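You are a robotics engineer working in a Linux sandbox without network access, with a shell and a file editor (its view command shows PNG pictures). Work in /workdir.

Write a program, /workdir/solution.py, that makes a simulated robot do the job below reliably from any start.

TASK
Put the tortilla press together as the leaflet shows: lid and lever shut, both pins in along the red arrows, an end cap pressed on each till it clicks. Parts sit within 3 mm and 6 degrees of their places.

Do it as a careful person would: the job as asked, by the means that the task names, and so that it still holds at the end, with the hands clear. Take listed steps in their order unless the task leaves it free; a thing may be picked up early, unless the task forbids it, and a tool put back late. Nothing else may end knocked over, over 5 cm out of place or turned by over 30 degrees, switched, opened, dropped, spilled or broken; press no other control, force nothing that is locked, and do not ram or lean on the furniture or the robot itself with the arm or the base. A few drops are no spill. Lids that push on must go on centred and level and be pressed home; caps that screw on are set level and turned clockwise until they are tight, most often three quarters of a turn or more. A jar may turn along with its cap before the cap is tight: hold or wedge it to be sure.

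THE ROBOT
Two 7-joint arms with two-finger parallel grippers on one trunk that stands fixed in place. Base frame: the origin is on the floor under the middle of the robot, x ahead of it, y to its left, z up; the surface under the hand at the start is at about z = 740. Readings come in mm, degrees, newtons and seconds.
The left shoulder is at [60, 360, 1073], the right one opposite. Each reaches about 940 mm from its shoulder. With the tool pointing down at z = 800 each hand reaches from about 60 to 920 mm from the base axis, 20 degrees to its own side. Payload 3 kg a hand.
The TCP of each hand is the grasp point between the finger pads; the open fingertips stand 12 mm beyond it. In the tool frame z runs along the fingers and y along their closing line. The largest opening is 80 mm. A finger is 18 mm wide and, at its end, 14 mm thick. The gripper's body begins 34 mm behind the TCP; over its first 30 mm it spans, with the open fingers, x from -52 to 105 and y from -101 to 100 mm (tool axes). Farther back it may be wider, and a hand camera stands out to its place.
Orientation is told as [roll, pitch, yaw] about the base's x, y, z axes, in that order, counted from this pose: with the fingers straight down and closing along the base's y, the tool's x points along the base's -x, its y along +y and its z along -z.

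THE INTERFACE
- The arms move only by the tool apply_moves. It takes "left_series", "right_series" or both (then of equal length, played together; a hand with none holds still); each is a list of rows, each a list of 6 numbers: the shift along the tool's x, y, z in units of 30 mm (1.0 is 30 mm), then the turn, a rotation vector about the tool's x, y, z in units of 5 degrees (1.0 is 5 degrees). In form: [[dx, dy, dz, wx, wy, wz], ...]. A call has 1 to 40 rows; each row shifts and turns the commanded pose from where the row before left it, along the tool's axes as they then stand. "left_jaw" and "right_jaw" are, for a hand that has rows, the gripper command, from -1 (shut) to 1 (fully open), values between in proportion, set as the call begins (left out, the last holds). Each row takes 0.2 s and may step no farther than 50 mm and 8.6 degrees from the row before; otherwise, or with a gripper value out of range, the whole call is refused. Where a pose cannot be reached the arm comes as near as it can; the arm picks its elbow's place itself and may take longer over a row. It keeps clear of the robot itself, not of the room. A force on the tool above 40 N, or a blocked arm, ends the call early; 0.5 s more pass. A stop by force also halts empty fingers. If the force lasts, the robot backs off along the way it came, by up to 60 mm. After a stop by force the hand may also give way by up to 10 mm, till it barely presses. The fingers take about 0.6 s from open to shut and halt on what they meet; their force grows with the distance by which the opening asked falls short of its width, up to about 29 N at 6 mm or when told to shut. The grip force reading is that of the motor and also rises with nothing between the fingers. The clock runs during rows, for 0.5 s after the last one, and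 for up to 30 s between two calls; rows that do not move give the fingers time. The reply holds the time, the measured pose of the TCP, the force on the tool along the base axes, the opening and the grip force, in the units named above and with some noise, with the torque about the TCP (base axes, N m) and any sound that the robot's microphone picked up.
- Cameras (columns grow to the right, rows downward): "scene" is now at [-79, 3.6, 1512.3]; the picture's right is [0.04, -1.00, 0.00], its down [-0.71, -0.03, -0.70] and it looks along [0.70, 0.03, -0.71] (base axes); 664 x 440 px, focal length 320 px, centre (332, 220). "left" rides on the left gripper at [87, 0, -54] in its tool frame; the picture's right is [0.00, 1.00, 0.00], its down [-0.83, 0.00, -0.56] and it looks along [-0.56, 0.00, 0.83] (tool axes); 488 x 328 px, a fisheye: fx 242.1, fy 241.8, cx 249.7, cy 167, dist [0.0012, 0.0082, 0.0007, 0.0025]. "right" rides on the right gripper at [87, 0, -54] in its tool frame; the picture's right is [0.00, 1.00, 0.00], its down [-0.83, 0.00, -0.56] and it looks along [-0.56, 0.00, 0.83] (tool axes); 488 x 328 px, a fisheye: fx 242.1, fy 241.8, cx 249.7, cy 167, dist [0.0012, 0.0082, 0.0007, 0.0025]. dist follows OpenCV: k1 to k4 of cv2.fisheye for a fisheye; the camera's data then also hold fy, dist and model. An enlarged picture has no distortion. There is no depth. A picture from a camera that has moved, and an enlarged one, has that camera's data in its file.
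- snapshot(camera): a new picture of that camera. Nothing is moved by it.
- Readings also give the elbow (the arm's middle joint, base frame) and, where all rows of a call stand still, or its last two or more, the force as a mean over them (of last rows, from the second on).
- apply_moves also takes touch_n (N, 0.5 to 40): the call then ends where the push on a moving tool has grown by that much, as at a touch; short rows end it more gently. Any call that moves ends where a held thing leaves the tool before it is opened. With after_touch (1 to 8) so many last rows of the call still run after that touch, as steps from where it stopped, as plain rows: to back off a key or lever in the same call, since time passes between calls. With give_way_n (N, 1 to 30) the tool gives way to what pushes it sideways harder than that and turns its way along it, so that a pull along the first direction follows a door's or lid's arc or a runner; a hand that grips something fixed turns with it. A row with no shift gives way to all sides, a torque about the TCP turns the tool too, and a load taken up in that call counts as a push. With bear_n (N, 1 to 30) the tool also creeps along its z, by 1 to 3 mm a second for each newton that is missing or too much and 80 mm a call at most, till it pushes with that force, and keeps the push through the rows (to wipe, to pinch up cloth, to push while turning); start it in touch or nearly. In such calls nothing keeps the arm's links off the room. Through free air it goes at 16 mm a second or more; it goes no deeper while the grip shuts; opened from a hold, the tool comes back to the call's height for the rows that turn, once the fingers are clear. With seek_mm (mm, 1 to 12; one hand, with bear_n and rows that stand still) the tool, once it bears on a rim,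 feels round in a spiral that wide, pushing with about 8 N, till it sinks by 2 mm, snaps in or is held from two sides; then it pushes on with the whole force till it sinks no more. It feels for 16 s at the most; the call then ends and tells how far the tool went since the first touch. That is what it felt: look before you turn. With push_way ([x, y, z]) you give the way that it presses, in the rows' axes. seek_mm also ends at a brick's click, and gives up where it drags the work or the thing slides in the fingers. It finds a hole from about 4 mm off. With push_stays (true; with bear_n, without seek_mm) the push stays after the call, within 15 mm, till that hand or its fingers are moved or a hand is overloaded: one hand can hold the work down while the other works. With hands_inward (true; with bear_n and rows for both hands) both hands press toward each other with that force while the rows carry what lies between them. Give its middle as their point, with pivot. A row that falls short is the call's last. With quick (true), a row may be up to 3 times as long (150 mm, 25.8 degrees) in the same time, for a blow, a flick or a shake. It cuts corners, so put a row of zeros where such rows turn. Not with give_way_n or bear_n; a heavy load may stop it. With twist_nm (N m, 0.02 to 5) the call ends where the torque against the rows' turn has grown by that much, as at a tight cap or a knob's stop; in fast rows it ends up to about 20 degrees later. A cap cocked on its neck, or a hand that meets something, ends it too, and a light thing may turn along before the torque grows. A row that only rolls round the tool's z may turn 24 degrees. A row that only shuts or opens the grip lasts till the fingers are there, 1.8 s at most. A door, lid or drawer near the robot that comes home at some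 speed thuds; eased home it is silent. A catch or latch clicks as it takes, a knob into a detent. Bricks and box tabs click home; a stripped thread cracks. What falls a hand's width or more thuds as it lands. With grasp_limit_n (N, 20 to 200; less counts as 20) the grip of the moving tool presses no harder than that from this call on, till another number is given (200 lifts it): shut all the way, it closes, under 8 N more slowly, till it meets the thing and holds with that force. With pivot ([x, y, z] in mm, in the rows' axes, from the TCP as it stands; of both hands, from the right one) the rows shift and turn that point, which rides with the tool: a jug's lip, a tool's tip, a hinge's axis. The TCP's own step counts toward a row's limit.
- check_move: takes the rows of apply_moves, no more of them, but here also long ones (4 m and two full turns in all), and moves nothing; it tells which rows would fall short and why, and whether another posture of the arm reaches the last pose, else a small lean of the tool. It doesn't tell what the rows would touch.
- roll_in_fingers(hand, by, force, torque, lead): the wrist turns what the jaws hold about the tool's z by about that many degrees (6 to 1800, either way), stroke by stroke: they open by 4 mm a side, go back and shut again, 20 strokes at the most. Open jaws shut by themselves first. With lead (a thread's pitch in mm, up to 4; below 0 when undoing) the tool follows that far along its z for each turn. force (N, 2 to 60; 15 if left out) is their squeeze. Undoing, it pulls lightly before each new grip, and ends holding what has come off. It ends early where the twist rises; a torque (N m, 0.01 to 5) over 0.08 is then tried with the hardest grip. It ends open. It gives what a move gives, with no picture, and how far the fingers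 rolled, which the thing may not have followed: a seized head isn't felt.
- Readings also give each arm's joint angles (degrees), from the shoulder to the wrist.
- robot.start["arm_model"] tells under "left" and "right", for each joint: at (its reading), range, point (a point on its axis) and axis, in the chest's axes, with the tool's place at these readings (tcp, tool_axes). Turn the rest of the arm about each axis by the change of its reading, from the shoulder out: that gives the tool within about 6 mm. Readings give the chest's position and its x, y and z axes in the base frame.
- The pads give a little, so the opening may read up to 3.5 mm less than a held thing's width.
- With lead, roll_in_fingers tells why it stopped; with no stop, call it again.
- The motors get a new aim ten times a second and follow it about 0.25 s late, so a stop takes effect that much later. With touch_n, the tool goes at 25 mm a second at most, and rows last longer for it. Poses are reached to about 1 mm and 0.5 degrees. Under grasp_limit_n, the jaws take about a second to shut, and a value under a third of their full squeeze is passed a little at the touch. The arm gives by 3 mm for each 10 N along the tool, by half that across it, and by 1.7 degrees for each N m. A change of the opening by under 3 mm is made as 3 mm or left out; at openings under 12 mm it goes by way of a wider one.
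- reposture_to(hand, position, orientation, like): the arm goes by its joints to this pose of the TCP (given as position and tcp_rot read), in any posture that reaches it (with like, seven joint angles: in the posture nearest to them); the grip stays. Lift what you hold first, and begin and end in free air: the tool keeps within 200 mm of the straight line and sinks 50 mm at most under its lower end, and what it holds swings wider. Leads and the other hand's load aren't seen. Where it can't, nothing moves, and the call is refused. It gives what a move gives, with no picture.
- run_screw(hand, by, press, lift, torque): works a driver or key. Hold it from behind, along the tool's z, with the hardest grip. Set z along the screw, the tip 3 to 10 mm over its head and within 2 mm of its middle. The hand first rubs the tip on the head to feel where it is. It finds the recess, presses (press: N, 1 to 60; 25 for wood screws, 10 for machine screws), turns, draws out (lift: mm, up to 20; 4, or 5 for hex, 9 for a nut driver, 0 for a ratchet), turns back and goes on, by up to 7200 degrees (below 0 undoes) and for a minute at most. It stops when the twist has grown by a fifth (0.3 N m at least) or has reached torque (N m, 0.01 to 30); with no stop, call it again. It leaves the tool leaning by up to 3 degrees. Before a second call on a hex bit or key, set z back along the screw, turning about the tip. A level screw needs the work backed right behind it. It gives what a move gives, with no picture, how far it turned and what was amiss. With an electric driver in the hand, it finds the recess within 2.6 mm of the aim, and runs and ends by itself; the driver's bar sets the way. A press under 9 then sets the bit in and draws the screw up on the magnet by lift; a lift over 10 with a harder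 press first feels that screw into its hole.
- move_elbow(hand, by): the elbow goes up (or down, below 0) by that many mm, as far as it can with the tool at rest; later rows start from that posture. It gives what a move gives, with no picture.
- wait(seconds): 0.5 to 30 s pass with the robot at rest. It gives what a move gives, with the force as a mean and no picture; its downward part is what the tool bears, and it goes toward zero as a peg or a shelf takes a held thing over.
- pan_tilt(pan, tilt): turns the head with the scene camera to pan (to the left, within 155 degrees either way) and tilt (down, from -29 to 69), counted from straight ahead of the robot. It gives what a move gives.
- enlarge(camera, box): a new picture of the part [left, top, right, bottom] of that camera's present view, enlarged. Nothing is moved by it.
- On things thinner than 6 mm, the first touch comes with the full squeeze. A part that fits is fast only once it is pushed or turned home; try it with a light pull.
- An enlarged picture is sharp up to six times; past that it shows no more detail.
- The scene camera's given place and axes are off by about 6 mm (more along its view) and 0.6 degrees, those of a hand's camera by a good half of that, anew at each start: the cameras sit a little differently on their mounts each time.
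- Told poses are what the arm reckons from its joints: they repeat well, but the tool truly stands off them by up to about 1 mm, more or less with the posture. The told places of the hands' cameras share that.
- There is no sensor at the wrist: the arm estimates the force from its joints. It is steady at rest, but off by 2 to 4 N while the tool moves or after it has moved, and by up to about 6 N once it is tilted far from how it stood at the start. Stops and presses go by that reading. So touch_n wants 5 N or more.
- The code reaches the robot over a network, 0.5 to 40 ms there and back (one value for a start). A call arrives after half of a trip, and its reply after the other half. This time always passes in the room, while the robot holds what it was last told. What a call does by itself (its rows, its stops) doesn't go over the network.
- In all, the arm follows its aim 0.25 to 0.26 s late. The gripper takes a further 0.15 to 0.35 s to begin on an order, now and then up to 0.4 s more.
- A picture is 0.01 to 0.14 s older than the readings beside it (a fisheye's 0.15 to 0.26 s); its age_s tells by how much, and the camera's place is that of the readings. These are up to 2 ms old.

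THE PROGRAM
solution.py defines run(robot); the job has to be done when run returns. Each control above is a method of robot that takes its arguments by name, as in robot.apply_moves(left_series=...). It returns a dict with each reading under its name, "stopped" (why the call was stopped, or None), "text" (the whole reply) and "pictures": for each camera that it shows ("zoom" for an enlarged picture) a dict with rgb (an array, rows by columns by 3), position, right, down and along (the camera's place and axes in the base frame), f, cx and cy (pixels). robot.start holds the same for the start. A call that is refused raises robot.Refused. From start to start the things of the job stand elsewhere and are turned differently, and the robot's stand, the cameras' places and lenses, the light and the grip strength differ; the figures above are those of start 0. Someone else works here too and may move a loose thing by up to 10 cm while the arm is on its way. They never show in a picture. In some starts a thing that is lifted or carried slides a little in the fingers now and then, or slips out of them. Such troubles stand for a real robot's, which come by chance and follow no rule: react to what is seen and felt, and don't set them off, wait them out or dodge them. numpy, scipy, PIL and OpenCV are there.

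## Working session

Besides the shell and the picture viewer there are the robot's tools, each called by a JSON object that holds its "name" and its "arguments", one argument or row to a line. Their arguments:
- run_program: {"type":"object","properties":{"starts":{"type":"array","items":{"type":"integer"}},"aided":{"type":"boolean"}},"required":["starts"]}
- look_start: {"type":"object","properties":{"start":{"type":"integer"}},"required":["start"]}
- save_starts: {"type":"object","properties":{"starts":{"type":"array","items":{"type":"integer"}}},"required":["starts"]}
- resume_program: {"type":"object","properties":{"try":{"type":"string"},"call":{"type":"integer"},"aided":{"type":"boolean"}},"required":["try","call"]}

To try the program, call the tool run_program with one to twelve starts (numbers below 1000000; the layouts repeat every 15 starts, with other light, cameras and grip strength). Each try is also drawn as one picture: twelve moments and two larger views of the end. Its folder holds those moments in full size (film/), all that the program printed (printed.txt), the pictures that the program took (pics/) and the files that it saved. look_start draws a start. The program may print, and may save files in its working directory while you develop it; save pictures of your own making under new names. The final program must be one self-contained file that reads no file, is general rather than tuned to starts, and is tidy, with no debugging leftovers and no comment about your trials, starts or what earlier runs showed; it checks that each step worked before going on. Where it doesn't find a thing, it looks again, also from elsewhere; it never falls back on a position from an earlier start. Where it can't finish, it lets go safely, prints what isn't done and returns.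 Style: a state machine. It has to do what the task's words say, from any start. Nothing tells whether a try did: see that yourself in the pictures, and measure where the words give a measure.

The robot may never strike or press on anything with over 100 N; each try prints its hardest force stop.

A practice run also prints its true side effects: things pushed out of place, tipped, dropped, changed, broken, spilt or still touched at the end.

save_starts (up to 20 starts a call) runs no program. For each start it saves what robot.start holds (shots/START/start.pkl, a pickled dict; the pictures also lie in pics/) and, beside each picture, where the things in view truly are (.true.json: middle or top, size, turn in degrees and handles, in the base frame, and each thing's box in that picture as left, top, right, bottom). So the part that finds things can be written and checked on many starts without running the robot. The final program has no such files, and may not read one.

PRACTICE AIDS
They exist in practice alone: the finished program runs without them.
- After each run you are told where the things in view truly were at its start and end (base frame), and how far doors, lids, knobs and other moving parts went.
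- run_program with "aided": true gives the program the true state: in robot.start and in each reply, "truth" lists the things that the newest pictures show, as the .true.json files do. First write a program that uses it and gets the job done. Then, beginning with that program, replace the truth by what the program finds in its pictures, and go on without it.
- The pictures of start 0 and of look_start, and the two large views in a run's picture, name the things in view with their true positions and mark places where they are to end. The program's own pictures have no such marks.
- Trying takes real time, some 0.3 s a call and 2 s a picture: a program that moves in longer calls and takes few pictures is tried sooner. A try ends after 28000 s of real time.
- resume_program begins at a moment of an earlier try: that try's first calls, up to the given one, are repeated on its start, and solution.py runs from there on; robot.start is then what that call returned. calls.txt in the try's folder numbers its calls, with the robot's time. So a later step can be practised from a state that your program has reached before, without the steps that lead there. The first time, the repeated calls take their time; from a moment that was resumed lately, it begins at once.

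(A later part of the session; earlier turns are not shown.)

```bash
cd /workdir && cat src/70_skills.py
```

```text
# ---------------------------------------------------------------- looking and handling

IN_HAND = {LID_KIND: (0.5, 6, 4, 5, 0.5, 0.4), LEVER_KIND: (0.5, 6, 4, 5, 1, 0.5), PIN_KIND: (0.5, 4, 2, 5, 0.1, 1),
           CAP_KIND: (0.3, 2, 1.6, 1.5, 0.1, 1)}       # how far a part may lie from its grip, in mm and degrees
AT_SEAT = {LID_KIND: (2, 2, 0.3, 0.2, 0.2, 1), LEVER_KIND: (1, 2, 0.3, 0.2, 0.2, 1), PIN_KIND: (0.5, 5, 0.5, 0.5, 0.1, 0.5),
           CAP_KIND: (0.5, 5, 0.5, 1, 0.1, 1)}       # and from its seat
PINNED = {LID_KIND: (2, 0.1, 0.02, 0.02, 0.02, 1), LEVER_KIND: (1, 0.1, 0.05, 0.05, 0.05, 1),
          PIN_KIND: (0.1, 0.5, 0.1, 0.1, 0.1, 0.1), CAP_KIND: (0.1, 0.5, 0.1, 0.1, 0.1, 0.1)}       # and its play there


def around(way):
    """Headings all round, the nearest to that one first."""
    return [way + turned for turned in both_ways(*range(20, 181, 20))]


class Skills:
    """What the states are made of: each skill does its bit or raises Trouble."""

    def __init__(self, robot):
        self.world = World()
        self.rig = Rig(robot, self.world)
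        self.arms = self.rig.arms
        self.planner = Planner(self.world, self.arms)
        self.anchor = None      # the base's pose as last seen in a view of the whole press
        self.views = []         # of the thing that was last located
        self.doubts = []        # (kind, pose) of finds that a closer look did not bear out

    def arm_near(self, point):
        return self.arms["left" if point[1] > 40 else "right"]

    def make_way(self, arm):
        arm.other.retire()

    def lost(self, thing):
        self.doubts.append((thing.kind, thing.pose))
        return Trouble(f"the {thing.name} is not where it was seen")

    def sight(self, arm, point, distance, radius, ways=None, leans=(0, -15, -30)):
        """A view of a point along one of those headings, or else along about that of the arm."""
        tool = next(arm.viewpoints(point, distance, ways or around(heading(point - arm.shoulder)), leans), None)
        if tool is None:
            raise Trouble(f"the {arm.side} hand has no place to look from")
        arm.travel(tool)
        return arm.look(point, radius)

    def locate(self, arm, thing, ways=None, leans=(0, -15, -30)):
        """Finds a thing again from nearby, a long part from two sides."""
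        self.make_way(arm)
        radius, lengthwise = thing.shape.radius + 35, heading(thing.pose.R[:, 1])
        self.views = [self.sight(arm, thing.middle, 130 + radius, radius, ways, leans)]
        if thing.kind in (LID_KIND, LEVER_KIND, PIN_KIND):
            first = heading(self.views[0].pose.R[:, 2])
            ways = sorted((first + turned for turned in (70, -70, 100, -100, 45, -45)),
                          key=lambda way: abs(math.cos(math.radians(way - lengthwise))))
            self.views.append(self.sight(arm, thing.middle, 130 + radius, radius, ways + around(first)))
        if not self.world.find(thing, self.views, self.world.nearby(thing, 30)):
            raise self.lost(thing)
        self.refit(thing)
        for rest in self.world.rests:
            if rest.pose and thing is not self.world.base and clearance(*rest.body, [thing.body]) < 25:
                self.world.find(rest, self.views, self.world.nearby(rest, 9))

    def locate_cap(self, arm, cap):
        """Finds a cap again, and sees which of its ends is open."""
        for _ in range(3):
            axis = heading(cap.pose.R[:, 1])
            self.locate(arm, cap, [axis + end + turned for turned in both_ways(15, 30) for end in (180, 0)], (8, 0, 16))
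            if stands(cap.pose):
                cap.pose = Pose(cap.pose.p, rx(-90))
                return
            view = self.views[0]
            facing = unit(cap.pose.inv(view.pose.p))[1]
            if abs(facing) > 0.42:
                if view.shows_hole(cap.pose(8 * np.sign(facing) * EY), cap.pose.R[:, 1], 9) != (facing > 0):
                    cap.pose = cap.pose @ HALF_TURN
                    self.refit(cap)
                return
        raise Trouble("the ends of the cap could not be seen")

    def refit(self, thing):
        """Makes a thing's pose exact by the views that were taken of it; the last one has to bear it out."""
        if thing is self.world.base:
            self.fit_press(self.views[-1:])
            return
        others = self.world.bodies(thing)
        guess = self.world.refine(thing, thing.pose, self.views, others)
        guess = self.world.rate(thing, guess.pose, self.views[-1:], others, (1.5, 1), np.minimum(thing.kind.slack, 0.3))
        if guess.score < 0.52 or norm(guess.pose(thing.shape.middle) - thing.middle) > 12:
            raise self.lost(thing)
        thing.pose = guess.pose

    def calibrate_camera(self, arm):
        """Finds how a hand's camera sits, from the base seen from three sides and from the finger pads."""
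        base = self.world.base
        arm.camera.pose = Pose()
        self.make_way(arm)
        way, views = heading(base.middle - arm.shoulder), []
        for distance, turned in ((400, 15), (270, -5), (300, -45)):
            views.append(self.sight(arm, base.middle, distance, 150, around(way + turned * arm.sign)))
            if not self.world.find(base, views[-1:], self.world.nearby(base, 45 if len(views) == 1 else 8)):
                raise Trouble("the base is not where it was seen")
        guesses, others = [Guess(base.shape, base.pose, (5, 5, 1, 0.1, 0.1, 3), list(views))], self.world.bodies(base)
        fit(views, guesses, others, [arm.camera], (8, 6, 4, 2.5, 1.5, 1))
        for opening, places, radius in ((30, [0], 34), (80, [44, -44], 20)):
            arm.jaws(opening)
            close = [arm.look(arm.pose([0, y, 3]), radius) for y in places]
            for view in close:
                view.hands = []
            guesses.append(Guess(pads_shape(arm.opening), arm.pose, [0.01] * 6, close))
        fit(views, guesses, others, [arm.camera], (4, 2.5, 1.5, 1, 0.6))
        if min(guess.support for guess in guesses) < 0.5:
            raise Trouble(f"the {arm.side} camera could not be calibrated")
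        base.pose = guesses[0].pose

    def correct_scene_camera(self, view):
        """Shifts the scene camera so that it sees the base where the hands have seen it."""
        base, camera = self.world.base, self.rig.scene
        seen = Thing(BASE_KIND, base.pose)
        if self.world.find(seen, [view], self.world.nearby(seen, 45), [base]):
            camera.pose = view.told.inv @ view.pose.shifted(base.pose.p - seen.pose.p)
            fit([view], [Guess(base.shape, base.pose, [0.01] * 6)], cameras=[camera], reaches=(4, 2.5, 1.5))

    def take(self, picking):
        """Grips the thing that was last located, looking at it on the way down."""
        arm, thing, grip = picking.arm, picking.thing, picking.grip
        self.make_way(arm)
        arm.jaws(grip.opening)
        arm.travel(backed(picking.tool, HOVER))
        for back in (30, 20):
            self.views.append(arm.look(thing.middle, thing.shape.radius + 15))
            self.refit(thing)
            picking = next(self.planner.pickings(thing, [grip], [arm], margin=2), picking)
            self.approach(picking, back)
        self.approach(picking, 0)
        self.grip(arm, thing, arm.pose.inv @ rolled(thing.pose, picking.roll), grip)

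    def approach(self, picking, back):
        arm, goal = picking.arm, backed(picking.tool, back)
        if arm.feel(goal) and arm.pose.gap(goal)[0] > 2.5:
            self.planner.blocked.append(picking.tool)
            raise Trouble(f"something is in the way of the {picking.thing.name}")
        arm.settle(goal)

    def grip(self, arm, thing, place, grip):
        arm.jaws(0)
        if abs(arm.opening - grip.width) > 3:
            raise Trouble(f"the {arm.side} hand missed the {thing.name}")
        thing.pose, arm.load = None, Load(thing, place, grip)

    def lift(self, arm):
        """Raises what a hand has gripped; puts it back if it is too heavy to have come up alone."""
        thing, start = arm.load.thing, arm.pose
        if arm.feel(start.shifted(25 * EZ), 14) or -arm.force[2] > (9.5 if thing.kind is LID_KIND else 6):
            arm.move(start, 3)
            self.let_go(arm)
            raise Trouble(f"the {thing.name} is caught on something")

    def let_go(self, arm, opening=None):
        load, arm.load = arm.load, None
        load.thing.pose = arm.pose @ load.place
        arm.jaws(opening or load.grip.opening)

    def back_off(self, arm):
        arm.move(backed(arm.pose, 20), 5)
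        arm.move(backed(arm.pose, 30).shifted(10 * EZ))

    def get_clear(self, arm):
        """Raises a hand from wherever it has stopped; it keeps a part that comes up with it."""
        if arm.load and arm.load.thing is self.world.base:
            self.let_go(arm)
        if arm.load:
            arm.load.thing.pose = None
        if arm.pose.p[2] < TABLE_Z + 110:
            if not arm.load and arm.opening > 3:
                arm.jaws(max(arm.opening + 10, 26))
            start = arm.pose
            if (arm.feel(start.shifted(50 * EZ), 12) or arm.force[2] < -10) and arm.load:
                arm.move(start, 3)
                self.let_go(arm)
                arm.feel(backed(arm.pose, 50), 12)

    def lay(self, arm, pose):
        """Puts what a hand holds down on the table, at that pose."""
        tool = pose @ arm.load.place.inv
        arm.travel(tool.shifted(45 * EZ))
        arm.feel(tool.shifted(-4 * EZ), 6)
        self.let_go(arm)
        self.back_off(arm)

    def see_load(self, arm, view):
        """Finds how the part lies in the hand, where it may have slid."""
        load = arm.load
        thing, others, pivot, last = load.thing, self.world.bodies(), load.grip.pose.p, arm.pose @ load.place
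        for scale, enough in ((1, 0.58), (2, 0.42)):
            if thing.kind is CAP_KIND:
                rough = Guess(PLAIN_CAP, last, scale * np.array([0.3, 0.7, 0.7, 0.7, 0.1, 1]))
                fit([view.reds], [rough], reaches=(8 * scale, 5, 3, 2))
                starts, reaches = [rough.pose], (1.5, 1.2, 0.8)
            else:
                slides = scale * np.array(list(itertools.product(both_ways(4, 8), both_ways(4), both_ways(5, 10))))
                starts = [last @ Pose([0, y, z] + pivot, rx(pitch)) @ Pose(-pivot) for y, z, pitch in slides]
                reaches = (3, 2, 1.2, 0.8)
            guesses = [self.world.rate(thing, start, [view], others, reaches, IN_HAND[thing.kind],
                                       arm.pose @ load.first_place) for start in starts]
            whole = 0.9 * guesses[0].shown + 1
            best = max(guesses, key=lambda guess: guess.score * min(1, guess.shown / whole)
                       - 0.003 * sum(guess.pose.gap(last)))
            if best.score > enough:
                load.place = arm.pose.inv @ best.pose
                return
        raise Trouble(f"the {thing.name} has shifted in the hand")

    def see_ears(self, arm, view, hole):
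        """Corrects the place of the base by the ears of one hinge, as they show in a close view."""
        world, base = self.world, self.world.base
        held = [(arm.load.thing.shape, arm.pose @ arm.load.place)] if arm.load else []
        guess = Guess(BASE, base.pose, (1, 1, 0.5, 0.01, 0.01, 0.01), expected=self.anchor, focus=(hole, 38))
        fit([view], [guess], world.bodies(base) + world.seated() + held, reaches=(4, 2.5, 1.5, 1))
        if guess.shown > 40:
            if guess.support < 0.4 or guess.pose.gap(self.anchor)[0] > 4.5:
                raise Trouble("the base is not where it was seen")
            base.pose = guess.pose

    def look_at_work(self, arm, step):
        """Sees the hinge and the part in the hand in one picture."""
        base = self.world.base
        if step.small:
            hole = base.pose(step.hole + 24 * unit(step.out))
            view = arm.look((hole + arm.pose.p) / 2, norm(hole - arm.pose.p) / 2 + 35)
        else:
            view = arm.look(arm.pose([35, 0, 25]), 120)
        if arm.load:
            self.see_load(arm, view)
        self.see_ears(arm, view, step.hole)

    def line_up(self, arm, step, where):
        """Brings the part in the hand to a pose in the base's axes, till the camera shows it there."""
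        near = False
        for _ in range(6):
            goal = self.world.base.pose @ where @ arm.load.place.inv
            if arm.pose.gap(goal)[0] > 5 and arm.feel(goal):
                raise Trouble(f"the {arm.load.thing.name} has met something")
            arm.settle(goal)
            if near:
                return
            self.look_at_work(arm, step)
            distance, angle = (arm.pose @ arm.load.place).gap(self.world.base.pose @ where)
            near = distance < 1.3 and angle < 2.5
        raise Trouble(f"the {arm.load.thing.name} could not be lined up")

    def bring(self, seating, step):
        """Carries the part in the hand to above the way into its seat, and looks."""
        arm = seating.arm
        arm.travel(self.world.base.pose @ seating.seat.shifted(1.2 * step.out + 35 * EZ) @ arm.load.place.inv)
        self.look_at_work(arm, step)

    def short_of(self, arm, step):
        """How far the part in the hand still is from its seat, along the way in."""
        return (self.world.base.pose.inv((arm.pose @ arm.load.place).p) - step.seat.p) @ unit(step.out)

    def view_press(self, step):
        """Two views of the press from about where a step is done, or of the whole press if there is no step."""
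        base, arm = self.world.base, self.arms[step.sides[0] if step else "left"]
        self.make_way(arm)
        point = base.pose(step.hole * [1, 0.9 if step.small else 0.6, 1] if step else 50 * EZ)
        distance, radius = (270, 150) if step is None else (190, 95) if step.small else (230, 130)
        return [self.sight(arm, point, distance, radius, around(base.pose.yaw + 90 + turned)) for turned in (35, -35)]

    def fit_press(self, views, more=(), left_out=()):
        """Fits the base, each part on it and some more guesses, all as things of their own; gives the parts' poses."""
        world, base = self.world, self.world.base
        whole = Guess(BASE, base.pose, (2, 2, 0.7, 0.03, 0.03, 0.5))
        parts = [Guess(step.kind.shape, base.pose @ step.seat, PINNED[step.kind]) for step in STEPS[:world.done]]
        for reaches in ((4, 2.5), (1.5, 1)):
            fit(views, [whole, *parts, *more], world.bodies(base, *left_out), reaches=reaches)
            for guess in (*parts, *more):
                guess.expected = whole.pose @ base.pose.inv @ guess.expected
            base.pose = self.anchor = whole.pose
        if whole.support < 0.4:
            raise Trouble("the base is not where it was seen")
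        return [guess.pose for guess in parts]

    def find_seated(self, step, part, views):
        """Tells whether a part shows at or near its seat, and gives it that pose."""
        world, best = self.world, None
        starts = [step.seat @ HALF_TURN] * (step.kind is LID_KIND) + [step.seat]
        starts += [step.seat.shifted(out * unit(step.out)) for out in np.arange(7, norm(step.out) - 5, 7) if step.small]
        for start in starts:
            guess = Guess(part.shape, world.base.pose @ start, AT_SEAT[step.kind])
            self.fit_press(views, [guess], [part])
            colours = [view.colour_fit(part.shape, guess.pose, world.bodies(part), 1) for view in views if step.small]
            guess.score = guess.support * min(colours, default=1) * min(1, guess.shown / 50)
            best = guess if best is None or guess.score > best.score else best
            if step.small and best.score > 0.65:
                break
        there = best.score > 0.5 and step.offsets(world.base.pose.inv @ best.pose)[0] > -2.5
        if there:
            part.pose = best.pose
        return there

    def set_fingertips(self, index, grip, out, others):
        """Puts shut fingertips against the end of a pin or cap that is `out` mm from its seat, and pushes it home."""
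        step, base = STEPS[index], self.world.base
        seating = self.planner.seating(index, base.pose, others, [grip])
        if seating is None:
            raise Trouble(f"the {step.name} is out of reach")
        arm = seating.arm

        def tool(by):
            return base.pose @ seating.seat.shifted(by * unit(step.out)) @ grip.pose

        arm.jaws(0)
        arm.travel(backed(tool(out + 6), 55))
        self.see_ears(arm, arm.look(base.pose(step.hole), 70), step.hole)
        if arm.feel(tool(out + 6)):
            raise Trouble(f"something is in the way of the {step.name}")
        arm.settle(tool(out + 6))
        arm.feel(tool(0), 10)
        return arm

    def withdraw(self, arm, step):
        arm.shift(self.world.base.pose.R @ unit(step.out) * 5, 3)
        self.back_off(arm)

    def press_together(self):
        """Both hands press toward each other till the cap clicks, then ease off; tells whether it did."""
        self.rig.sounds.clear()
        arms = self.arms.values()
        ways = {arm.side: arm.sign * self.world.base.pose.R[:, 0] for arm in arms}

        def shift(by, step):
            self.rig.call("apply_moves", **{arm.side + "_series": arm.shift_rows(by * ways[arm.side], step) + STILL * 3
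                                            for arm in arms})

        def force():
            return min(-arm.force @ ways[arm.side] for arm in arms)

        pressed = 0.0
        while not self.rig.sounds and force() < 30 and pressed < 26:
            shift(1.5, 0.75)
            pressed += 1.5
        while pressed > 0 and force() > 3:
            ease = min(pressed, 0.5 * force())
            shift(-ease, 1.5)
            pressed -= ease
        return bool(self.rig.sounds)
```

```bash
cd /workdir && cat src/80_job.py
```

```text
# ---------------------------------------------------------------- the state machine

MOST_SETBACKS = 12


class Job(Skills):
    """Each state is a method that returns the next state, or None at the end."""

    def __init__(self, robot):
        super().__init__(robot)
        self.calibrated = self.corrected = False
        self.checked = False        # whether the present hinge has been looked at since anything happened to it
        self.searched = False       # whether the hands have searched the table since the last survey
        self.placed_for = None      # the step for which the base was last slid into place
        self.part = self.seating = None
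        self.presses, self.clicked = 0, False
        self.setbacks = 0

    @property
    def step(self):
        return STEPS[self.world.done]

    def run(self):
        state = self.survey
        while state and self.setbacks <= MOST_SETBACKS:
            try:
                state = state()
            except Exception as trouble:        # whatever has gone wrong, the hands must not stay in the work
                state = self.setback(trouble, self.recover)
        self.finish()
        left = [step.name for step in STEPS[self.world.done:]]
        print("Not done: " + ", ".join(left) + "." if left else "The press is put together.")

    def setback(self, reason, state):
        print(f"Setback: {reason}.")
        self.setbacks += 1
        return state

    def holder(self, thing):
        return next((arm for arm in self.arms.values() if arm.load and arm.load.thing is thing), None)

    def missing(self):
        return [thing for thing in (self.world.base, *self.world.loose) if thing.pose is None and not self.holder(thing)]

    def unaccounted(self):
        """A part for the present step that is near its seat or has not been found, if there is one."""
        seat = self.world.base.pose @ self.step.seat
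        near = [part for part in self.world.parts(self.step.kind) if norm(part.middle - seat(part.shape.middle)) < 60]
        return next(iter(near + [part for part in self.missing() if part.kind is self.step.kind]), None)

    def survey(self):
        """Finds all things with the scene camera."""
        world = self.world
        for arm in self.arms.values():
            arm.retire()
        view = self.rig.overview()
        if self.calibrated and not self.corrected:
            self.correct_scene_camera(view)
            self.corrected = True
        if not world.find(world.table, [view], world.haunts(world.table)) and world.table.pose is None:
            raise Trouble("the table was not found")
        things = [thing for thing in world.things if not self.holder(thing)]
        for thing in things:
            thing.pose = None
        for thing in things:
            world.find(thing, [view], world.haunts(thing), doubts=self.doubts if thing in world.loose else ())
        self.checked = self.searched = False
        return self.calibrate if world.base.pose else self.look_around

    def look_around(self):
        """Searches the table with the hands' cameras for what the scene camera did not find."""
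        world = self.world
        for y, x in itertools.product((90, 270, 450, -90, -270, -450), (90, 270)):
            point = np.array([world.table.pose.p[0] + x, world.table.pose.p[1] + y, TABLE_Z])
            arm = self.arm_near(point)
            if self.missing():
                self.make_way(arm)
                view = self.sight(arm, point, 330, 200)
                for thing in self.missing():
                    world.find(thing, [view], [(lies, [(point, 100)]) for lies, _ in world.haunts(thing)])
        self.searched = True
        if world.base.pose is None:
            raise Trouble("the base was not found")
        return self.calibrate

    def calibrate(self):
        if self.calibrated:
            return self.resume
        for arm in self.arms.values():
            self.calibrate_camera(arm)
        self.calibrated = True
        return self.survey

    def resume(self):
        """Goes on after a survey, with the part in the hand if there is one."""
        world = self.world
        arm = next((arm for arm in self.arms.values() if arm.load), None)
        self.locate(arm.other if arm else self.arm_near(world.base.middle), world.base)
        if arm is None:
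            return self.plan
        arm.load.tries += 1
        if arm.load.tries > 1 or self.planner.hinge_cost(world.base.pose, world.done, 2) == math.inf:
            return self.put_aside
        return self.carry_on

    def carry_on(self):
        """Leads to the state that fits the part in the hand, if that can be done with the present grip."""
        arm = self.holder(self.part)
        self.seating = self.planner.present_seatings(self.part).get((arm, arm.load.grip))
        if self.seating is None:
            return self.put_aside
        self.make_way(arm)
        return {PIN_KIND: self.insert_pin, CAP_KIND: self.put_cap}.get(self.step.kind, self.set_down)

    def put_aside(self):
        """Lays the part in the hand on the table, to take it anew."""
        arm = self.holder(self.part)
        self.lay(arm, self.planner.free_place(arm))
        return self.setback(f"the {self.part.name} has to be taken anew", self.plan)

    def plan(self):
        """Chooses what comes next."""
        world, planner = self.world, self.planner
        if not world.loose:
            return self.centre
        if not self.checked and (world.done % 3 or self.unaccounted()):
            return self.check
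        if self.missing() and not self.searched:
            return self.look_around
        cost = planner.hinge_cost(world.base.pose, world.done, 2)
        awkward = cost > 25 or planner.blocks(world.base.pose)
        if cost == math.inf or (awkward and world.done % 3 == 0 and self.placed_for != world.done):
            return self.move_base
        parts = world.parts(self.step.kind)
        if not parts:
            raise Trouble(f"no {self.step.kind.name} was found")
        self.part = next((part for part in parts if planner.fetching(part)), parts[0])
        return self.fetch

    def move_base(self):
        """Slides the base, with its weight partly taken off, to where both hands can work on the present hinge."""
        world, base = self.world, self.world.base
        sliding = self.planner.sliding()
        again, self.placed_for = self.placed_for == world.done, world.done
        if sliding is None and again:
            raise Trouble("there is no place for the base where the hands can work")
        if sliding is None:
            return self.plan
        picking, track = sliding
        arm = picking.arm
        self.take(picking)
        tools = [arm.pose] + [pose @ arm.load.place.inv for pose in track]
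        arm.follow([tool.shifted(5 * EZ) for tool in tools])
        arm.shift(-5 * EZ, 1, touch_n=12)
        self.let_go(arm)
        self.back_off(arm)
        self.locate(arm, base)
        self.checked = False
        return self.setback("the base had to be moved again", self.plan) if again else self.plan

    def fetch(self):
        """Takes the part so that it can be fitted, or else leads to a state that makes this possible."""
        world, part, step = self.world, self.part, self.step
        picking = self.planner.fetching(part)
        arm = picking.arm if picking else self.arm_near(part.middle)
        if not step.small:
            self.locate(arm, world.base)
        (self.locate_cap if step.kind is CAP_KIND else self.locate)(arm, part)
        picking = self.planner.fetching(part)
        if picking is None:
            overturned = step.kind is LEVER_KIND and part.pose.R[2, 2] < 0.7
            return self.hand_over if overturned and self.planner.handover(part) else self.ferry
        self.take(picking)
        self.lift(picking.arm)
        return self.carry_on

    def hand_over(self):
        """Turns a lever that lies on its side upright, by passing it from one hand to the other."""
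        picking, pose, grip = self.planner.handover(self.part)
        giver, taker, lever = picking.arm, picking.arm.other, self.part
        self.take(picking)
        self.lift(giver)
        giver.travel(pose @ giver.load.place.inv)
        giver.settle(pose @ giver.load.place.inv)
        self.views = [giver.look(giver.pose.p, 120)]
        self.see_load(giver, self.views[0])
        lever.pose = giver.pose @ giver.load.place
        taker.jaws(44)
        taker.travel(backed(lever.pose @ grip.pose, 110))
        for back in (45, 0):
            self.views.append(taker.look(lever.middle, 120))
            self.refit(lever)
            if taker.feel(backed(lever.pose @ grip.pose, back)):
                raise Trouble("the hands could not pass the lever")
        taker.settle(lever.pose @ grip.pose)
        self.grip(taker, lever, taker.pose.inv @ lever.pose, grip)
        giver.load = None
        giver.jaws(44)
        giver.move(backed(giver.pose, 110), 10)
        giver.move(giver.pose.shifted(120 * giver.sign * EY))
        return self.carry_on

    def ferry(self):
        """Lays a part that is out of reach, or lies awkwardly, where it can be fetched."""
        ferrying = self.planner.ferrying(self.part)
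        if ferrying is None:
            raise Trouble(f"the {self.part.name} is out of reach")
        picking, pose = ferrying
        self.take(picking)
        self.lift(picking.arm)
        self.lay(picking.arm, pose)
        return self.setback(f"the {self.part.name} had to be laid down elsewhere first", self.plan)

    def set_down(self):
        """Lowers the lid or the lever, with its knuckle between the ears."""
        step, seating, arm = self.step, self.seating, self.seating.arm
        self.bring(seating, step)
        for aside in (0, 0, 1.2, -1.2):
            seat = seating.seat.shifted(aside * EX)
            self.line_up(arm, step, seat.shifted(step.out))
            arm.feel(self.world.base.pose @ seat.shifted(-2 * EZ) @ arm.load.place.inv)
            if self.short_of(arm, step) < 2:
                self.let_go(arm)
                self.back_off(arm)
                return self.check
            arm.move(self.world.base.pose @ seat.shifted(step.out) @ arm.load.place.inv, 5)
        raise Trouble(f"the {step.name} does not go between the ears")

    def insert_pin(self):
        """Slides the pin in along the red arrow, as far as the fingers can hold it."""
        step, seating, arm = self.step, self.seating, self.seating.arm
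        way = unit(step.out)
        self.bring(seating, step)
        for rise in (0, 0, 1.5, -1.5):
            seat = seating.seat.shifted(rise * EZ)
            self.line_up(arm, step, seat.shifted(step.out))
            for short in (42, seating.short):
                arm.feel(self.world.base.pose @ seat.shifted(short * way) @ arm.load.place.inv, 7)
                self.look_at_work(arm, step)
                if self.short_of(arm, step) > short + 4:
                    break
            else:
                self.let_go(arm, 28)
                self.back_off(arm)
                return self.push_pin
            arm.shift(self.world.base.pose.R @ way * (norm(step.out) - self.short_of(arm, step)), 4)
        raise Trouble("the pin does not go in")

    def push_pin(self):
        """Pushes the pin home with the fingertips."""
        world, step = self.world, self.step
        out = step.offsets(world.base.pose.inv @ self.part.pose)[0]
        self.make_way(self.arms[step.sides[0]])
        arm = self.set_fingertips(world.done, BACKING, out, world.bodies(world.base, self.part))
        self.part.pose = world.base.pose @ step.seat
        self.withdraw(arm, step)
        return self.check

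    def put_cap(self):
        """Slides the cap onto the pin and presses it till it clicks, while the other hand backs the pin's head."""
        world, step, seating, arm = self.world, self.step, self.seating, self.seating.arm
        self.bring(seating, step)
        self.set_fingertips(world.done - 1, BACKING, 4, world.bodies(world.base))
        for rise in (0, 2.5, -2.5):
            seat = seating.seat.shifted(rise * EZ)
            self.line_up(arm, step, seat.shifted(step.out))
            arm.feel(world.base.pose @ seat @ arm.load.place.inv, 10)
            if self.short_of(arm, step) < 6:
                break
            arm.shift(world.base.pose.R @ unit(step.out) * (norm(step.out) - self.short_of(arm, step)), 4)
        else:
            raise Trouble("the cap does not go onto the pin")
        self.presses, self.clicked = 1, self.press_together()
        self.let_go(arm, 26)
        self.withdraw(arm.other, STEPS[world.done - 1])
        self.withdraw(arm, step)
        return self.check

    def press_cap(self):
        """Presses a cap that is on its pin, but has not clicked, with the fingertips."""
        world, step = self.world, self.step
        others = world.bodies(world.base, self.part)
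        self.arms[step.sides[0]].retire()
        backer = self.set_fingertips(world.done - 1, BACKING, 12, others)
        presser = self.set_fingertips(world.done, PRESSING, 12, others)
        self.presses, self.clicked = self.presses + 1, self.press_together() or self.clicked
        self.withdraw(backer, STEPS[world.done - 1])
        self.withdraw(presser, step)
        return self.check

    def check(self):
        """Looks whether the present part is in its seat, or else the one before it still is, and leads on accordingly."""
        world = self.world
        views = self.view_press(self.step)
        self.checked = True
        self.part = self.unaccounted()
        while self.part is None or not self.find_seated(self.step, self.part, views):
            if self.part:
                self.setback(f"the {self.step.name} is not in its seat", None)
            if world.done % 3 == 0:
                return self.plan
            self.part = world.count_out()
        step = self.step
        out, aside, angle = step.offsets(world.base.pose.inv @ self.part.pose)
        fault = f"the {step.name} is {out:.1f} mm out, {aside:.1f} mm aside and {angle:.1f} degrees off"
        if step.kind is PIN_KIND and out > 2.5:
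            return self.setback(fault, self.push_pin)
        if step.kind is CAP_KIND and (out > 2 or not (self.clicked or self.presses > 2)):
            return self.setback(fault if self.clicked else "the cap has not clicked", self.press_cap)
        if not step.small and (out > 2.5 or aside > 2.5 or angle > 4.5):
            return self.setback(fault, self.plan)
        world.count_in(self.part)
        self.presses, self.clicked = 0, False
        self.doubts, self.planner.blocked = [], []
        return self.plan

    def centre(self):
        """Centres lid and lever, which have play on their pins, by shutting the fingers on both."""
        world, aim = self.world, 0.0
        for attempt in range(4):
            poses = self.fit_press(self.view_press(None))
            askew = [(world.base.pose.inv @ pose @ step.seat.inv)(55 * EZ)[0]
                     for step, pose in zip(STEPS, poses) if not step.small]
            aim -= np.mean(askew) if attempt else 0
            picking = next(self.planner.pickings(world.base, centring_grips(aim)), None)
            if max(np.abs(askew)) < 1.4 or attempt == 3 or picking is None:
                break
            self.take(picking)
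            self.let_go(picking.arm)
            self.back_off(picking.arm)
        print("The lid lies {:.1f} mm and the lever {:.1f} mm off the middle.".format(*np.abs(askew)))
        return None

    def recover(self):
        """Gets the hands clear without dropping anything, then starts over from a survey."""
        for arm in self.arms.values():
            self.get_clear(arm)
        return self.survey

    def finish(self):
        """Lays down what the hands still hold, and takes them away."""
        def empty(arm):
            if arm.load:
                self.lay(arm, self.planner.free_place(arm))

        for action, arm in itertools.product((self.get_clear, empty, Arm.retire), self.arms.values()):
            try:
                action(arm)
            except Trouble as trouble:
                print(f"Setback: {trouble}.")


def run(robot):
    Job(robot).run()
```

```bash
cd /workdir && cat src/50_arm.py src/60_plan.py
```

```text
# ---------------------------------------------------------------- the arms

class Trouble(Exception):
    """A step did not go as it should."""


MOUNT = Pose([86.6, 0, -53.7], frame_along([-0.5616, 0, 0.8274], EY))       # a hand's camera in tool axes
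FISHEYE_F, FISHEYE_CENTRE, FISHEYE_SIZE = 242.0, np.array([249.7, 167.0]), np.array([488, 328])
STILL = [[0.0] * 6]
PALM_ROOM = 3.0         # mm that the body of a hand stays farther from things than its fingers


def rows_through(poses):
    return [np.r_[a.inv(b.p) / 30, turn_vector(a.R.T @ b.R) / 5].tolist() for a, b in zip(poses, poses[1:])]


def room(tool, opening, bodies, limit=30.0):
    """How far a hand at that pose is from the bodies and the table, up to `limit`."""
    least = limit
    for shape, extra in ((PALM, PALM_ROOM), (fingers_shape(round(opening)), 0.0)):
        least = min(least, tool(shape.corners)[:, 2].min() - TABLE_Z - extra)
        least = clearance(shape, tool, bodies, least + extra) - extra
    return least


class Load:
    """A thing in a hand."""

    def __init__(self, thing, place, grip):
        self.thing, self.grip = thing, grip
        self.place = self.first_place = place       # its pose in tool axes, now and when it was gripped
        self.tries = 0


class Arm:
    def __init__(self, rig, side):
        self.rig, self.side = rig, side
        self.sign = 1 if side == "left" else -1
        self.shoulder = np.array([60.0, 360.0 * self.sign, 1073.0])
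        self.park = Pose([480, 510 * self.sign, 1050], DOWN)
        self.upright = np.array([19 * self.sign, -16, 0, 139, 0, 57, 19 * self.sign])       # joint angles when parked
        self.camera = Camera(3.0, 0.4)
        self.offset = np.zeros(3)       # from the told TCP to where the told camera puts it
        self.load = None
        self.told, self.joints, self.opening, self.force = Pose(), self.upright, 80.0, np.zeros(3)

    def read(self, reply):
        if self.side + "_position" in reply:
            angles = Rotation.from_euler("xyz", reply[self.side + "_tcp_rot"], degrees=True)
            self.told = Pose(reply[self.side + "_position"], angles.as_matrix() @ DOWN)
            self.joints, self.opening = np.array(reply[self.side + "_joint angles"]), reply[self.side + "_opening"]
            self.force = np.array(reply.get(self.side + "_mean force", reply[self.side + "_contact_force"]))

    @property
    def pose(self):
        return self.told.shifted(self.offset)

    @property
    def hand(self):
        return [(PALM, self.pose), (fingers_shape(round(self.opening)), self.pose)]

    @property
    def other(self):
        return self.rig.arms["right" if self.side == "left" else "left"]

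    def lean_and_twist(self, tool):
        """The tool's lean as a rotation vector, its yaw as the wrist gets there, and the middle of the wrist's range."""
        axis = tool.R[:, 2]
        lean = unit([axis[1], -axis[0], 0]) * angle_between(-EZ, axis)
        middle = heading(tool.p - 207 * axis - self.shoulder) - 45 * self.sign
        return lean, middle + wrap(Pose(R=turn(-lean) @ tool.R).yaw - middle), middle

    def spans(self, tool, margin):
        """Whether the arm is long enough; the tool may hold many positions."""
        x, y, z = ((self.shoulder - tool.p) @ tool.R).T
        return np.hypot(np.hypot(x, y) - 88, z + 207) < 719.4 - margin

    def reaches(self, tool, margin=10.0):
        if tool.R[2, 2] > -0.5 or not self.spans(tool, margin):
            return False
        _, twist, middle = self.lean_and_twist(tool)
        return abs(twist - middle) < 155 - margin

    def line(self, start, goal, step):
        """Poses from start to goal, about `step` mm apart, that turn the wrist the way it can go."""
        (lean, twist, _), (lean_to, twist_to, _) = self.lean_and_twist(start), self.lean_and_twist(goal)
        count = math.ceil(max(norm(goal.p - start.p), 5 * math.hypot(norm(lean_to - lean), twist_to - twist), 0.01) / step)
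        return [Pose(start.p + part * (goal.p - start.p),
                     turn(lean + part * (lean_to - lean)) @ rz(twist + part * (twist_to - twist)) @ DOWN)
                for part in np.arange(1, count + 1) / count]

    def play(self, rows, **options):
        """Runs rows; tells whether a touch that was asked for ended them."""
        for first in range(0, len(rows), 38):
            reply = self.rig.call("apply_moves", **{self.side + "_series": rows[first:first + 38] + STILL * 2}, **options)
            if self.load and self.opening < 3:
                name, self.load = self.load.thing.name, None
                raise Trouble(f"the {name} slipped out of the {self.side} hand")
            if reply["stopped"] and "touch_n" not in options:
                raise Trouble(f"the {self.side} arm was stopped: {reply['stopped']}")
            if reply["stopped"]:
                return True
        return False

    def follow(self, poses, **options):
        touched = self.play(rows_through([self.pose, *poses]), **options)
        distance, angle = self.pose.gap(poses[-1])
        if not touched and (distance > 15 or angle > 6):
            raise Trouble(f"the {self.side} arm fell short by {distance:.0f} mm and {angle:.0f} degrees")
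        return touched

    def move(self, goal, step=15, **options):
        return self.follow(self.line(self.pose, goal, step), **options)

    def feel(self, goal, force=8):
        """Goes slowly, and tells whether it touched something on the way."""
        return self.move(goal, 4, touch_n=force)

    def settle(self, goal):
        for _ in range(4):
            distance, angle = self.pose.gap(goal)
            if distance < 0.25 and angle < 0.2:
                break
            self.move(goal, 6)

    def shift_rows(self, by, step):
        """Rows that shift the commanded pose, which under a load is not the measured one."""
        count = max(1, math.ceil(norm(by) / step))
        return [np.r_[by @ self.pose.R / (30 * count), 0, 0, 0].tolist()] * count

    def shift(self, by, step=10, **options):
        return self.play(self.shift_rows(by, step), **options)

    def jaws(self, opening):
        if opening == 0 or abs(opening - self.opening) > 2:
            self.play(STILL * 4, **{self.side + "_jaw": min(opening / 40 - 1, 1.0)})

    def free(self, tool, bodies, limit):
        """The clearance of the hand and its load at that pose, up to `limit`."""
        least = room(tool, self.opening, bodies, limit)
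        if self.load:
            shape, pose = self.load.thing.shape, tool @ self.load.place
            least = clearance(shape, pose, bodies, min(least, pose(shape.corners)[:, 2].min() - TABLE_Z))
        return least

    def routes(self, goal):
        """Ways to a goal that keep clear of what is known, the lowest first."""
        bodies = self.rig.world.bodies() + self.other.hand
        start, margin = self.pose, 18.0 if self.load else 35.0
        rise, sink = (self.free(pose, bodies, margin) for pose in (start, goal))
        for inward, height in itertools.product((0, 60, 150), (0, 70, 100, 130, 170, 220, 280, 350)):
            first, last = (Pose([*pose.p[:2], max(pose.p[2], TABLE_Z + height)], pose.R) for pose in (start, goal))
            near_first, near_last = (pose.shifted(-inward * EX) for pose in (first, last))
            corners = [start, first, near_first, near_last, last, goal]
            limits = [min(rise, margin) - 3, min(rise, margin) - 3, margin, min(sink, margin) - 3, min(sink, margin) - 3]
            legs = [(self.line(a, b, 20 if self.load else 35), limit)
                    for a, b, limit in zip(corners, corners[1:], limits) if max(a.gap(b)) > 0.01]
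            if all(self.reaches(pose, -8) and self.free(pose, bodies, limit + 1) >= limit
                   for leg, limit in legs for pose in leg):
                yield [leg for leg, _ in legs]

    def travel(self, goal):
        if max(self.pose.gap(goal)) < 3:
            return
        legs = next(self.routes(goal), None)
        if legs is None:
            raise Trouble(f"there is no free way for the {self.side} arm")
        self.follow([pose for leg in legs for pose in [*leg, leg[-1]]])

    def retire(self):
        """Parks the hand, and straightens the arm if its elbow has wandered."""
        self.travel(self.park)
        if np.abs(self.joints - self.upright).max() > 35:
            self.rig.call("reposture_to", hand=self.side, position=self.park.p.tolist(), orientation=[0, 0, 0],
                          like=self.upright.tolist())

    def look(self, middle, radius):
        """An enlarged view of a ball in the room."""
        self.rig.call("wait", seconds=0.5)
        seen = (self.pose @ MOUNT).inv(middle)
        pixel = FISHEYE_CENTRE + FISHEYE_F * unit(seen[:2]) * math.atan2(norm(seen[:2]), seen[2])
        half = min(FISHEYE_F * math.atan2(radius, norm(seen)), FISHEYE_SIZE[1] / 2)
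        pixel = np.clip(pixel, half, FISHEYE_SIZE - half)
        reply = self.rig.call("enlarge", camera=self.side, box=np.r_[pixel - half, pixel + half].tolist())
        picture = reply["pictures"]["zoom"]
        self.offset = (told_pose(picture) @ MOUNT.inv).p - self.told.p
        return View(picture, self.camera, self.hand + self.other.hand)

    def viewpoints(self, point, distance, yaws, leans):
        """Tool poses in reach and clear of things, from which the camera looks at a point in these directions."""
        bodies = self.rig.world.bodies() + self.other.hand
        for farther, lean, yaw in itertools.product((0, 60, 130), leans, yaws):
            camera = Pose(R=rz(yaw) @ ry(lean) @ DOWN) @ MOUNT
            tool = Pose(point - (distance + farther) * camera.R[:, 2], camera.R) @ MOUNT.inv
            if self.reaches(tool, 15) and self.free(tool, bodies, 36) > 35:
                yield tool


class Rig:
    """The robot, with its readings kept up to date."""

    def __init__(self, robot, world):
        self.robot, self.world = robot, world
        self.arms = {side: Arm(self, side) for side in ("left", "right")}
        self.scene = Camera(6.0, 0.6)
        self.head = robot.start["head pan, tilt"]
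        self.sounds = []
        for arm in self.arms.values():
            arm.read(robot.start)

    def call(self, control, **arguments):
        try:
            reply = getattr(self.robot, control)(**arguments)
        except self.robot.Refused as refusal:
            raise Trouble(f"{control} was refused: {refusal}") from refusal
        for arm in self.arms.values():
            arm.read(reply)
        if reply.get("heard"):
            self.sounds.append(str(reply["heard"]))
        return reply

    def overview(self):
        """A sharp picture of the whole table, put together from enlargements of the scene camera."""
        self.call("wait", seconds=0.5)
        whole = View(self.call("snapshot", camera="scene")["pictures"]["scene"], self.scene)
        tiles = []
        for x, y in itertools.product((630, 930), (-380, 50, 480)):
            middle = np.array([[x, y, TABLE_Z]])
            half = whole.size * (whole.f * 300 / whole.pose.inv(middle)[0, 2] / whole.size[0])
            pixel = np.clip(whole.project(middle)[0], half, whole.size - half)
            reply = self.call("enlarge", camera="scene", box=np.r_[pixel - half, pixel + half].tolist())
            tiles.append(reply["pictures"]["zoom"])
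        return View(stitched(tiles), self.scene, [body for arm in self.arms.values() for body in arm.hand])


# ---------------------------------------------------------------- planning

HOVER = 90.0        # mm that a hand stands back from a grip to look at it


def backed(tool, by):
    return tool @ Pose(-by * EZ)


class Seating:
    """How an arm works at the press: its grip, the seat as rolled for it, and how far short of that it stops."""

    def __init__(self, arm, grip, seat, short, cost):
        self.arm, self.grip, self.seat, self.short, self.cost = arm, grip, seat, short, cost


class Picking:
    """How an arm takes a thing."""

    def __init__(self, arm, thing, grip, roll, rise):
        self.arm, self.thing, self.grip, self.roll, self.rise = arm, thing, grip, roll, rise

    @property
    def tool(self):
        return (rolled(self.thing.pose, self.roll) @ self.grip.pose).shifted(self.rise * EZ)


@functools.lru_cache(maxsize=None)
def approaches(index, grip):
    """The ways to a step's seat that keep a hand off the press, as (roll, short, tool poses in the base's axes)."""
    step, base, ways = STEPS[index], Pose(TABLE_Z * EZ), []
    for roll in step.rolls:
        for short in (8, 18, 28) if step.kind is PIN_KIND and grip.width else (0,):
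            out = step.out if grip.width else 20 * unit(step.out)
            tools = [rolled(step.seat, roll).shifted(by) @ grip.pose for by in (short * unit(out), out)]
            if room(base @ tools[0], min(grip.opening, 32), [(press_shape(index), base)], 2) > 1:
                ways.append((roll, short, [*tools, tools[0].toward(tools[1], 0.5)]))
                break
    return ways


class Planner:
    """Chooses arms, grips and places that are in reach and clear of things."""

    def __init__(self, world, arms):
        self.world, self.arms = world, arms
        self.blocked = []       # tool poses on the way to which a hand has met something

    def seatings(self, index, base, others, grips=None, margin=2.0):
        """The ways to work at a step's seat, roughly the best first; they cost more where they lean or are tight."""
        step = STEPS[index]
        for rank, grip in enumerate(grips or step.kind.grips):
            for (roll, short, tools), side in itertools.product(approaches(index, grip), step.sides):
                arm, tools, gap = self.arms[side], [base @ tool for tool in tools], 20.0
                if all(arm.reaches(tool, 6 + 2 * margin) for tool in tools):
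                    for tool in tools:
                        gap = room(tool, grip.opening, others, gap) if gap > margin else gap
                    if gap > margin:
                        cost = abs(roll) + 100 / gap - 5 + 10 * rank / len(step.kind.grips)
                        yield Seating(arm, grip, rolled(step.seat, roll), short, cost)

    def seating(self, *arguments):
        return min(itertools.islice(self.seatings(*arguments), 3), key=lambda seating: seating.cost, default=None)

    def pickings(self, thing, grips, arms=None, others=None, margin=8.0):
        others = self.world.bodies(thing) if others is None else others
        kind = thing.kind
        for roll, rise, grip, arm in itertools.product(kind.rolls, kind.rises, grips, arms or self.arms.values()):
            picking = Picking(arm, thing, grip, roll, rise)
            tool = picking.tool
            if (arm.reaches(tool, margin) and arm.reaches(backed(tool, HOVER), 0)
                    and not any(max(tool.gap(pose)) < 8 for pose in self.blocked)
                    and all(room(backed(tool, by), grip.opening, others, 2) > 1 for by in (0, 25))
                    and clearance(PALM, tool, [thing.body], 5) > PALM_ROOM):
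                yield picking

    def present_seatings(self, part):
        """The best seating for the present step with each arm and grip that has one."""
        world, best = self.world, {}
        for seating in sorted(self.seatings(world.done, world.base.pose, world.bodies(part, world.base)),
                              key=lambda seating: seating.cost):
            best.setdefault((seating.arm, seating.grip), seating)
        return best

    def fetching(self, part):
        """The best way to take a part so that the same hand can fit it, or None."""
        seatings = self.present_seatings(part)
        return next((way for way in self.pickings(part, part.kind.grips) if (way.arm, way.grip) in seatings), None)

    def tasks(self, first):
        """What the hands have to do at the press from a step on to the end of its hinge, as (step's index, grips)."""
        last = first // 3 * 3 + 2
        return [(last - 1, [BACKING])] + [(index, STEPS[index].kind.grips) for index in range(last, first - 1, -1)]

    def hinge_cost(self, base, first, margin):
        """How awkward those tasks are with the base at that pose; infinite if one can't be done."""
        world, cost = self.world, 0.0
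        if world.inside(base(FEET)) < 4 + 1.5 * margin:
            cost = 20.0 if first < 3 else math.inf
        for index, grips in self.tasks(first):
            others = world.bodies(world.base, *world.used_up(index, base))
            seating = self.seating(index, base, others, grips, margin)
            if seating is None:
                return math.inf
            cost += seating.cost
        return cost

    def blocks(self, base):
        """Whether the press at that pose would be in the way of taking the next parts."""
        for index in range(self.world.done, self.world.done // 3 * 3 + 3):
            kind, press = STEPS[index].kind, [(press_shape(index), base)]
            ways = [way for thing in self.world.parts(kind)
                    for way in itertools.islice(self.pickings(thing, kind.grips, others=[]), 4)]
            if ways and all(clearance(PALM, way.tool, press) < 12 for way in ways):
                return True
        return False

    def work_places(self, spacing):
        """Poses of the base at which the present hinge can be finished, the best first."""
        world, base, poses, rated = self.world, self.world.base, [], []
        grid = np.array([[x, y, base.pose.p[2]] for x in range(540, 840, spacing) for y in range(-120, 300, spacing)])
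        for yaw in range(-150, -49, 10):
            spanned = [np.any([self.arms[side].spans(Pose(grid, rz(yaw)) @ tools[0], 16) for grip in grips[:10]
                               for _, _, tools in approaches(index, grip) for side in STEPS[index].sides], axis=0)
                       for index, grips in self.tasks(world.done)]
            poses += [Pose(place, rz(yaw)) for place in grid[np.all(spanned, axis=0)]]
        others = world.bodies(base)
        for effort, pose in sorted(((norm(pose.p - base.pose.p) / 15 + abs(pose.yaw + 100) / 10, pose) for pose in poses),
                                   key=lambda pair: pair[0]):
            if sum(cost < effort + 2 for cost, _ in rated) >= 8:
                break
            gap = clearance(base.shape, pose, others, 20) if world.inside(pose(FEET[:4])) > 25 else 0
            if gap > 7:
                cost = self.hinge_cost(pose, world.done, 4) + 100 / gap - 5
                if cost < math.inf:
                    later = min(self.hinge_cost(pose, 3, 4) / 2, 10) if world.done < 3 else 0
                    rated.append((effort + cost + later, pose))
        return (pose for _, pose in sorted(rated, key=lambda pair: pair[0]) if not self.blocks(pose))

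    def tracks(self, goal, margin):
        """Ways for the base to slide to a goal without touching anything, the shortest first."""
        world, base = self.world, self.world.base
        start, others = base.pose, world.bodies(base)
        margin = min(margin, *(clearance(base.shape, pose, others) - 1 for pose in (start, goal)))
        feet = FEET if all(world.inside(pose(FEET)) > 10 for pose in (start, goal)) else FEET[:4]
        brink = min(8, world.inside(start(feet)) - 2)
        short_turn = wrap(goal.yaw - start.yaw)
        detours = sorted(itertools.product(range(-75, 76, 25), repeat=2), key=norm)
        for detour, turning, shares in itertools.product(detours, (short_turn, short_turn - math.copysign(360, short_turn)),
                                                         ((0.5, 0.5), (0, 1), (0, 0), (1, 1))):
            if abs(turning) > 230:
                continue
            via = (start.p + goal.p) / 2 + [*detour, 0]
            corners = np.array([[*start.p, 0], *([*via, share * turning] for share in shares), [*goal.p, turning]])
            track = [Pose(place[:3], rz(place[3]) @ start.R) for a, b in zip(corners, corners[1:]) if norm(b - a) > 1
                     for place in np.linspace(a, b, math.ceil(norm((b - a) * [1, 1, 1, 3]) / 9) + 1)[1:]]
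            if track and all(world.inside(pose(feet)) > brink and clearance(base.shape, pose, others) > margin
                             for pose in track[::2]):
                yield track

    def sliding(self):
        """How to bring the base to a work place, as (picking, track), or None."""
        world, base = self.world, self.world.base
        grips = ear_grips(TALL_BORE) * (world.done < 5) + ear_grips(LOW_BORE) * (world.done < 2)
        grips += [Grip(TALL_BORE[1] + 45, 66, way, 14, 34, pitch) for pitch in PITCHES for way in (1, -1) if world.done > 4]
        pickings, others = list(self.pickings(base, grips)), world.bodies(base)
        places = ((goal, margin) for spacing, margin in ((18, 12), (8, 5))
                  for goal in itertools.islice(self.work_places(spacing), 12))
        for goal, margin in places:
            for track, picking in itertools.product(itertools.islice(self.tracks(goal, margin), 8), pickings):
                tools = [pose @ picking.grip.pose for pose in track]
                twists = [picking.arm.lean_and_twist(tool)[1] for tool in [picking.tool, *tools]]
                if (np.abs(np.diff(twists)).max() < 90 and all(picking.arm.reaches(tool) for tool in tools)
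                        and all(room(tool, 80, others, 9) > 8 for tool in tools[::-2])):
                    return picking, track
        return None

    def handover(self, lever):
        """How one hand takes the lever and the other takes it over a quarter turn on, as (picking, pose, grip), or None."""
        pickings = list(self.pickings(lever, bar_grips([115, 55, 45], sides=SIDES[1:], pitches=both_ways(10, 20))))
        seatings = self.present_seatings(lever)
        grips = [grip for _, grip in seatings] + bar_grips([55, 115], sides=(0, 90, 270), pitches=[0])
        for grip, picking in itertools.product(grips, pickings):
            given, taken, taker = picking.grip.pose, grip.pose, picking.arm.other
            apart = taken.p[1] - given.p[1]
            if (abs(apart) < 55 or given.R[1, 0] * apart > 0 or taken.R[1, 0] * apart < 0
                    or abs(given.R[:, 1] @ taken.R[:, 1]) > 0.5 or given.R[1, 2] * apart < -5 or taken.R[1, 2] * apart > 5):
                continue
            axes = frame_along(given.R[:, 2] + taken.R[:, 2], given.R[:, 2] - taken.R[:, 2])
            held = Pose([560, 0, TABLE_Z + 190], frame_along(-EZ, -picking.arm.sign * EY) @ axes.T)
            pose = held @ Pose(-(given.p + taken.p) / 2)
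            if picking.arm.reaches(pose @ given) and taker.reaches(pose @ taken):
                return picking, pose, grip
        return None

    def places(self, part, near):
        """Free places on the table for a part, the nearest to a pose first."""
        world, lie = self.world, part.kind.lie
        others, middle = world.bodies(part), part.shape.middle
        poses = [Pose([x, y, TABLE_Z + lie.p[2]], rz(yaw) @ lie.R) @ Pose(-middle * [1, 1, 0])
                 for x in range(580, 860, 40) for y in range(-440, 520, 40) for yaw in yaws(30)]
        poses.sort(key=lambda pose: norm(pose(middle) - near(middle)) + angle_between(pose.R[:, 1], near.R[:, 1]) / 2)
        return (pose for pose in poses
                if world.inside(pose(part.shape.corners)) > 45 and clearance(part.shape, pose, others) > 20)

    def laying(self, arm, part, grip, near):
        """A pose at which a hand can lay a part down and from which it can be fetched, or None."""
        others = self.world.bodies(part)
        fitting = list(self.present_seatings(part)) or list(itertools.product(self.arms.values(), part.kind.grips))
        for pose in self.places(part, near):
            down = next(self.pickings(Thing(part.kind, pose @ grip.laid), [grip], [arm], others, 20), None)
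            if down and any(any(self.pickings(Thing(part.kind, pose), [fit_grip], [fitter], others, 20))
                            for fitter, fit_grip in fitting[:6]):
                return rolled(down.thing.pose, down.roll)
        return None

    def free_place(self, arm):
        pose = self.laying(arm, arm.load.thing, arm.load.grip, arm.pose @ arm.load.place)
        if pose is None:
            raise Trouble(f"there is no free place for the {arm.load.thing.name}")
        return pose

    def ferrying(self, part):
        """How to lay a part where it can be fetched from, as (picking, its new pose), or None."""
        for picking in itertools.islice(self.pickings(part, part.kind.spare_grips, margin=1), 4):
            pose = self.laying(picking.arm, part, picking.grip, part.pose)
            if pose:
                return picking, pose
        return None
```

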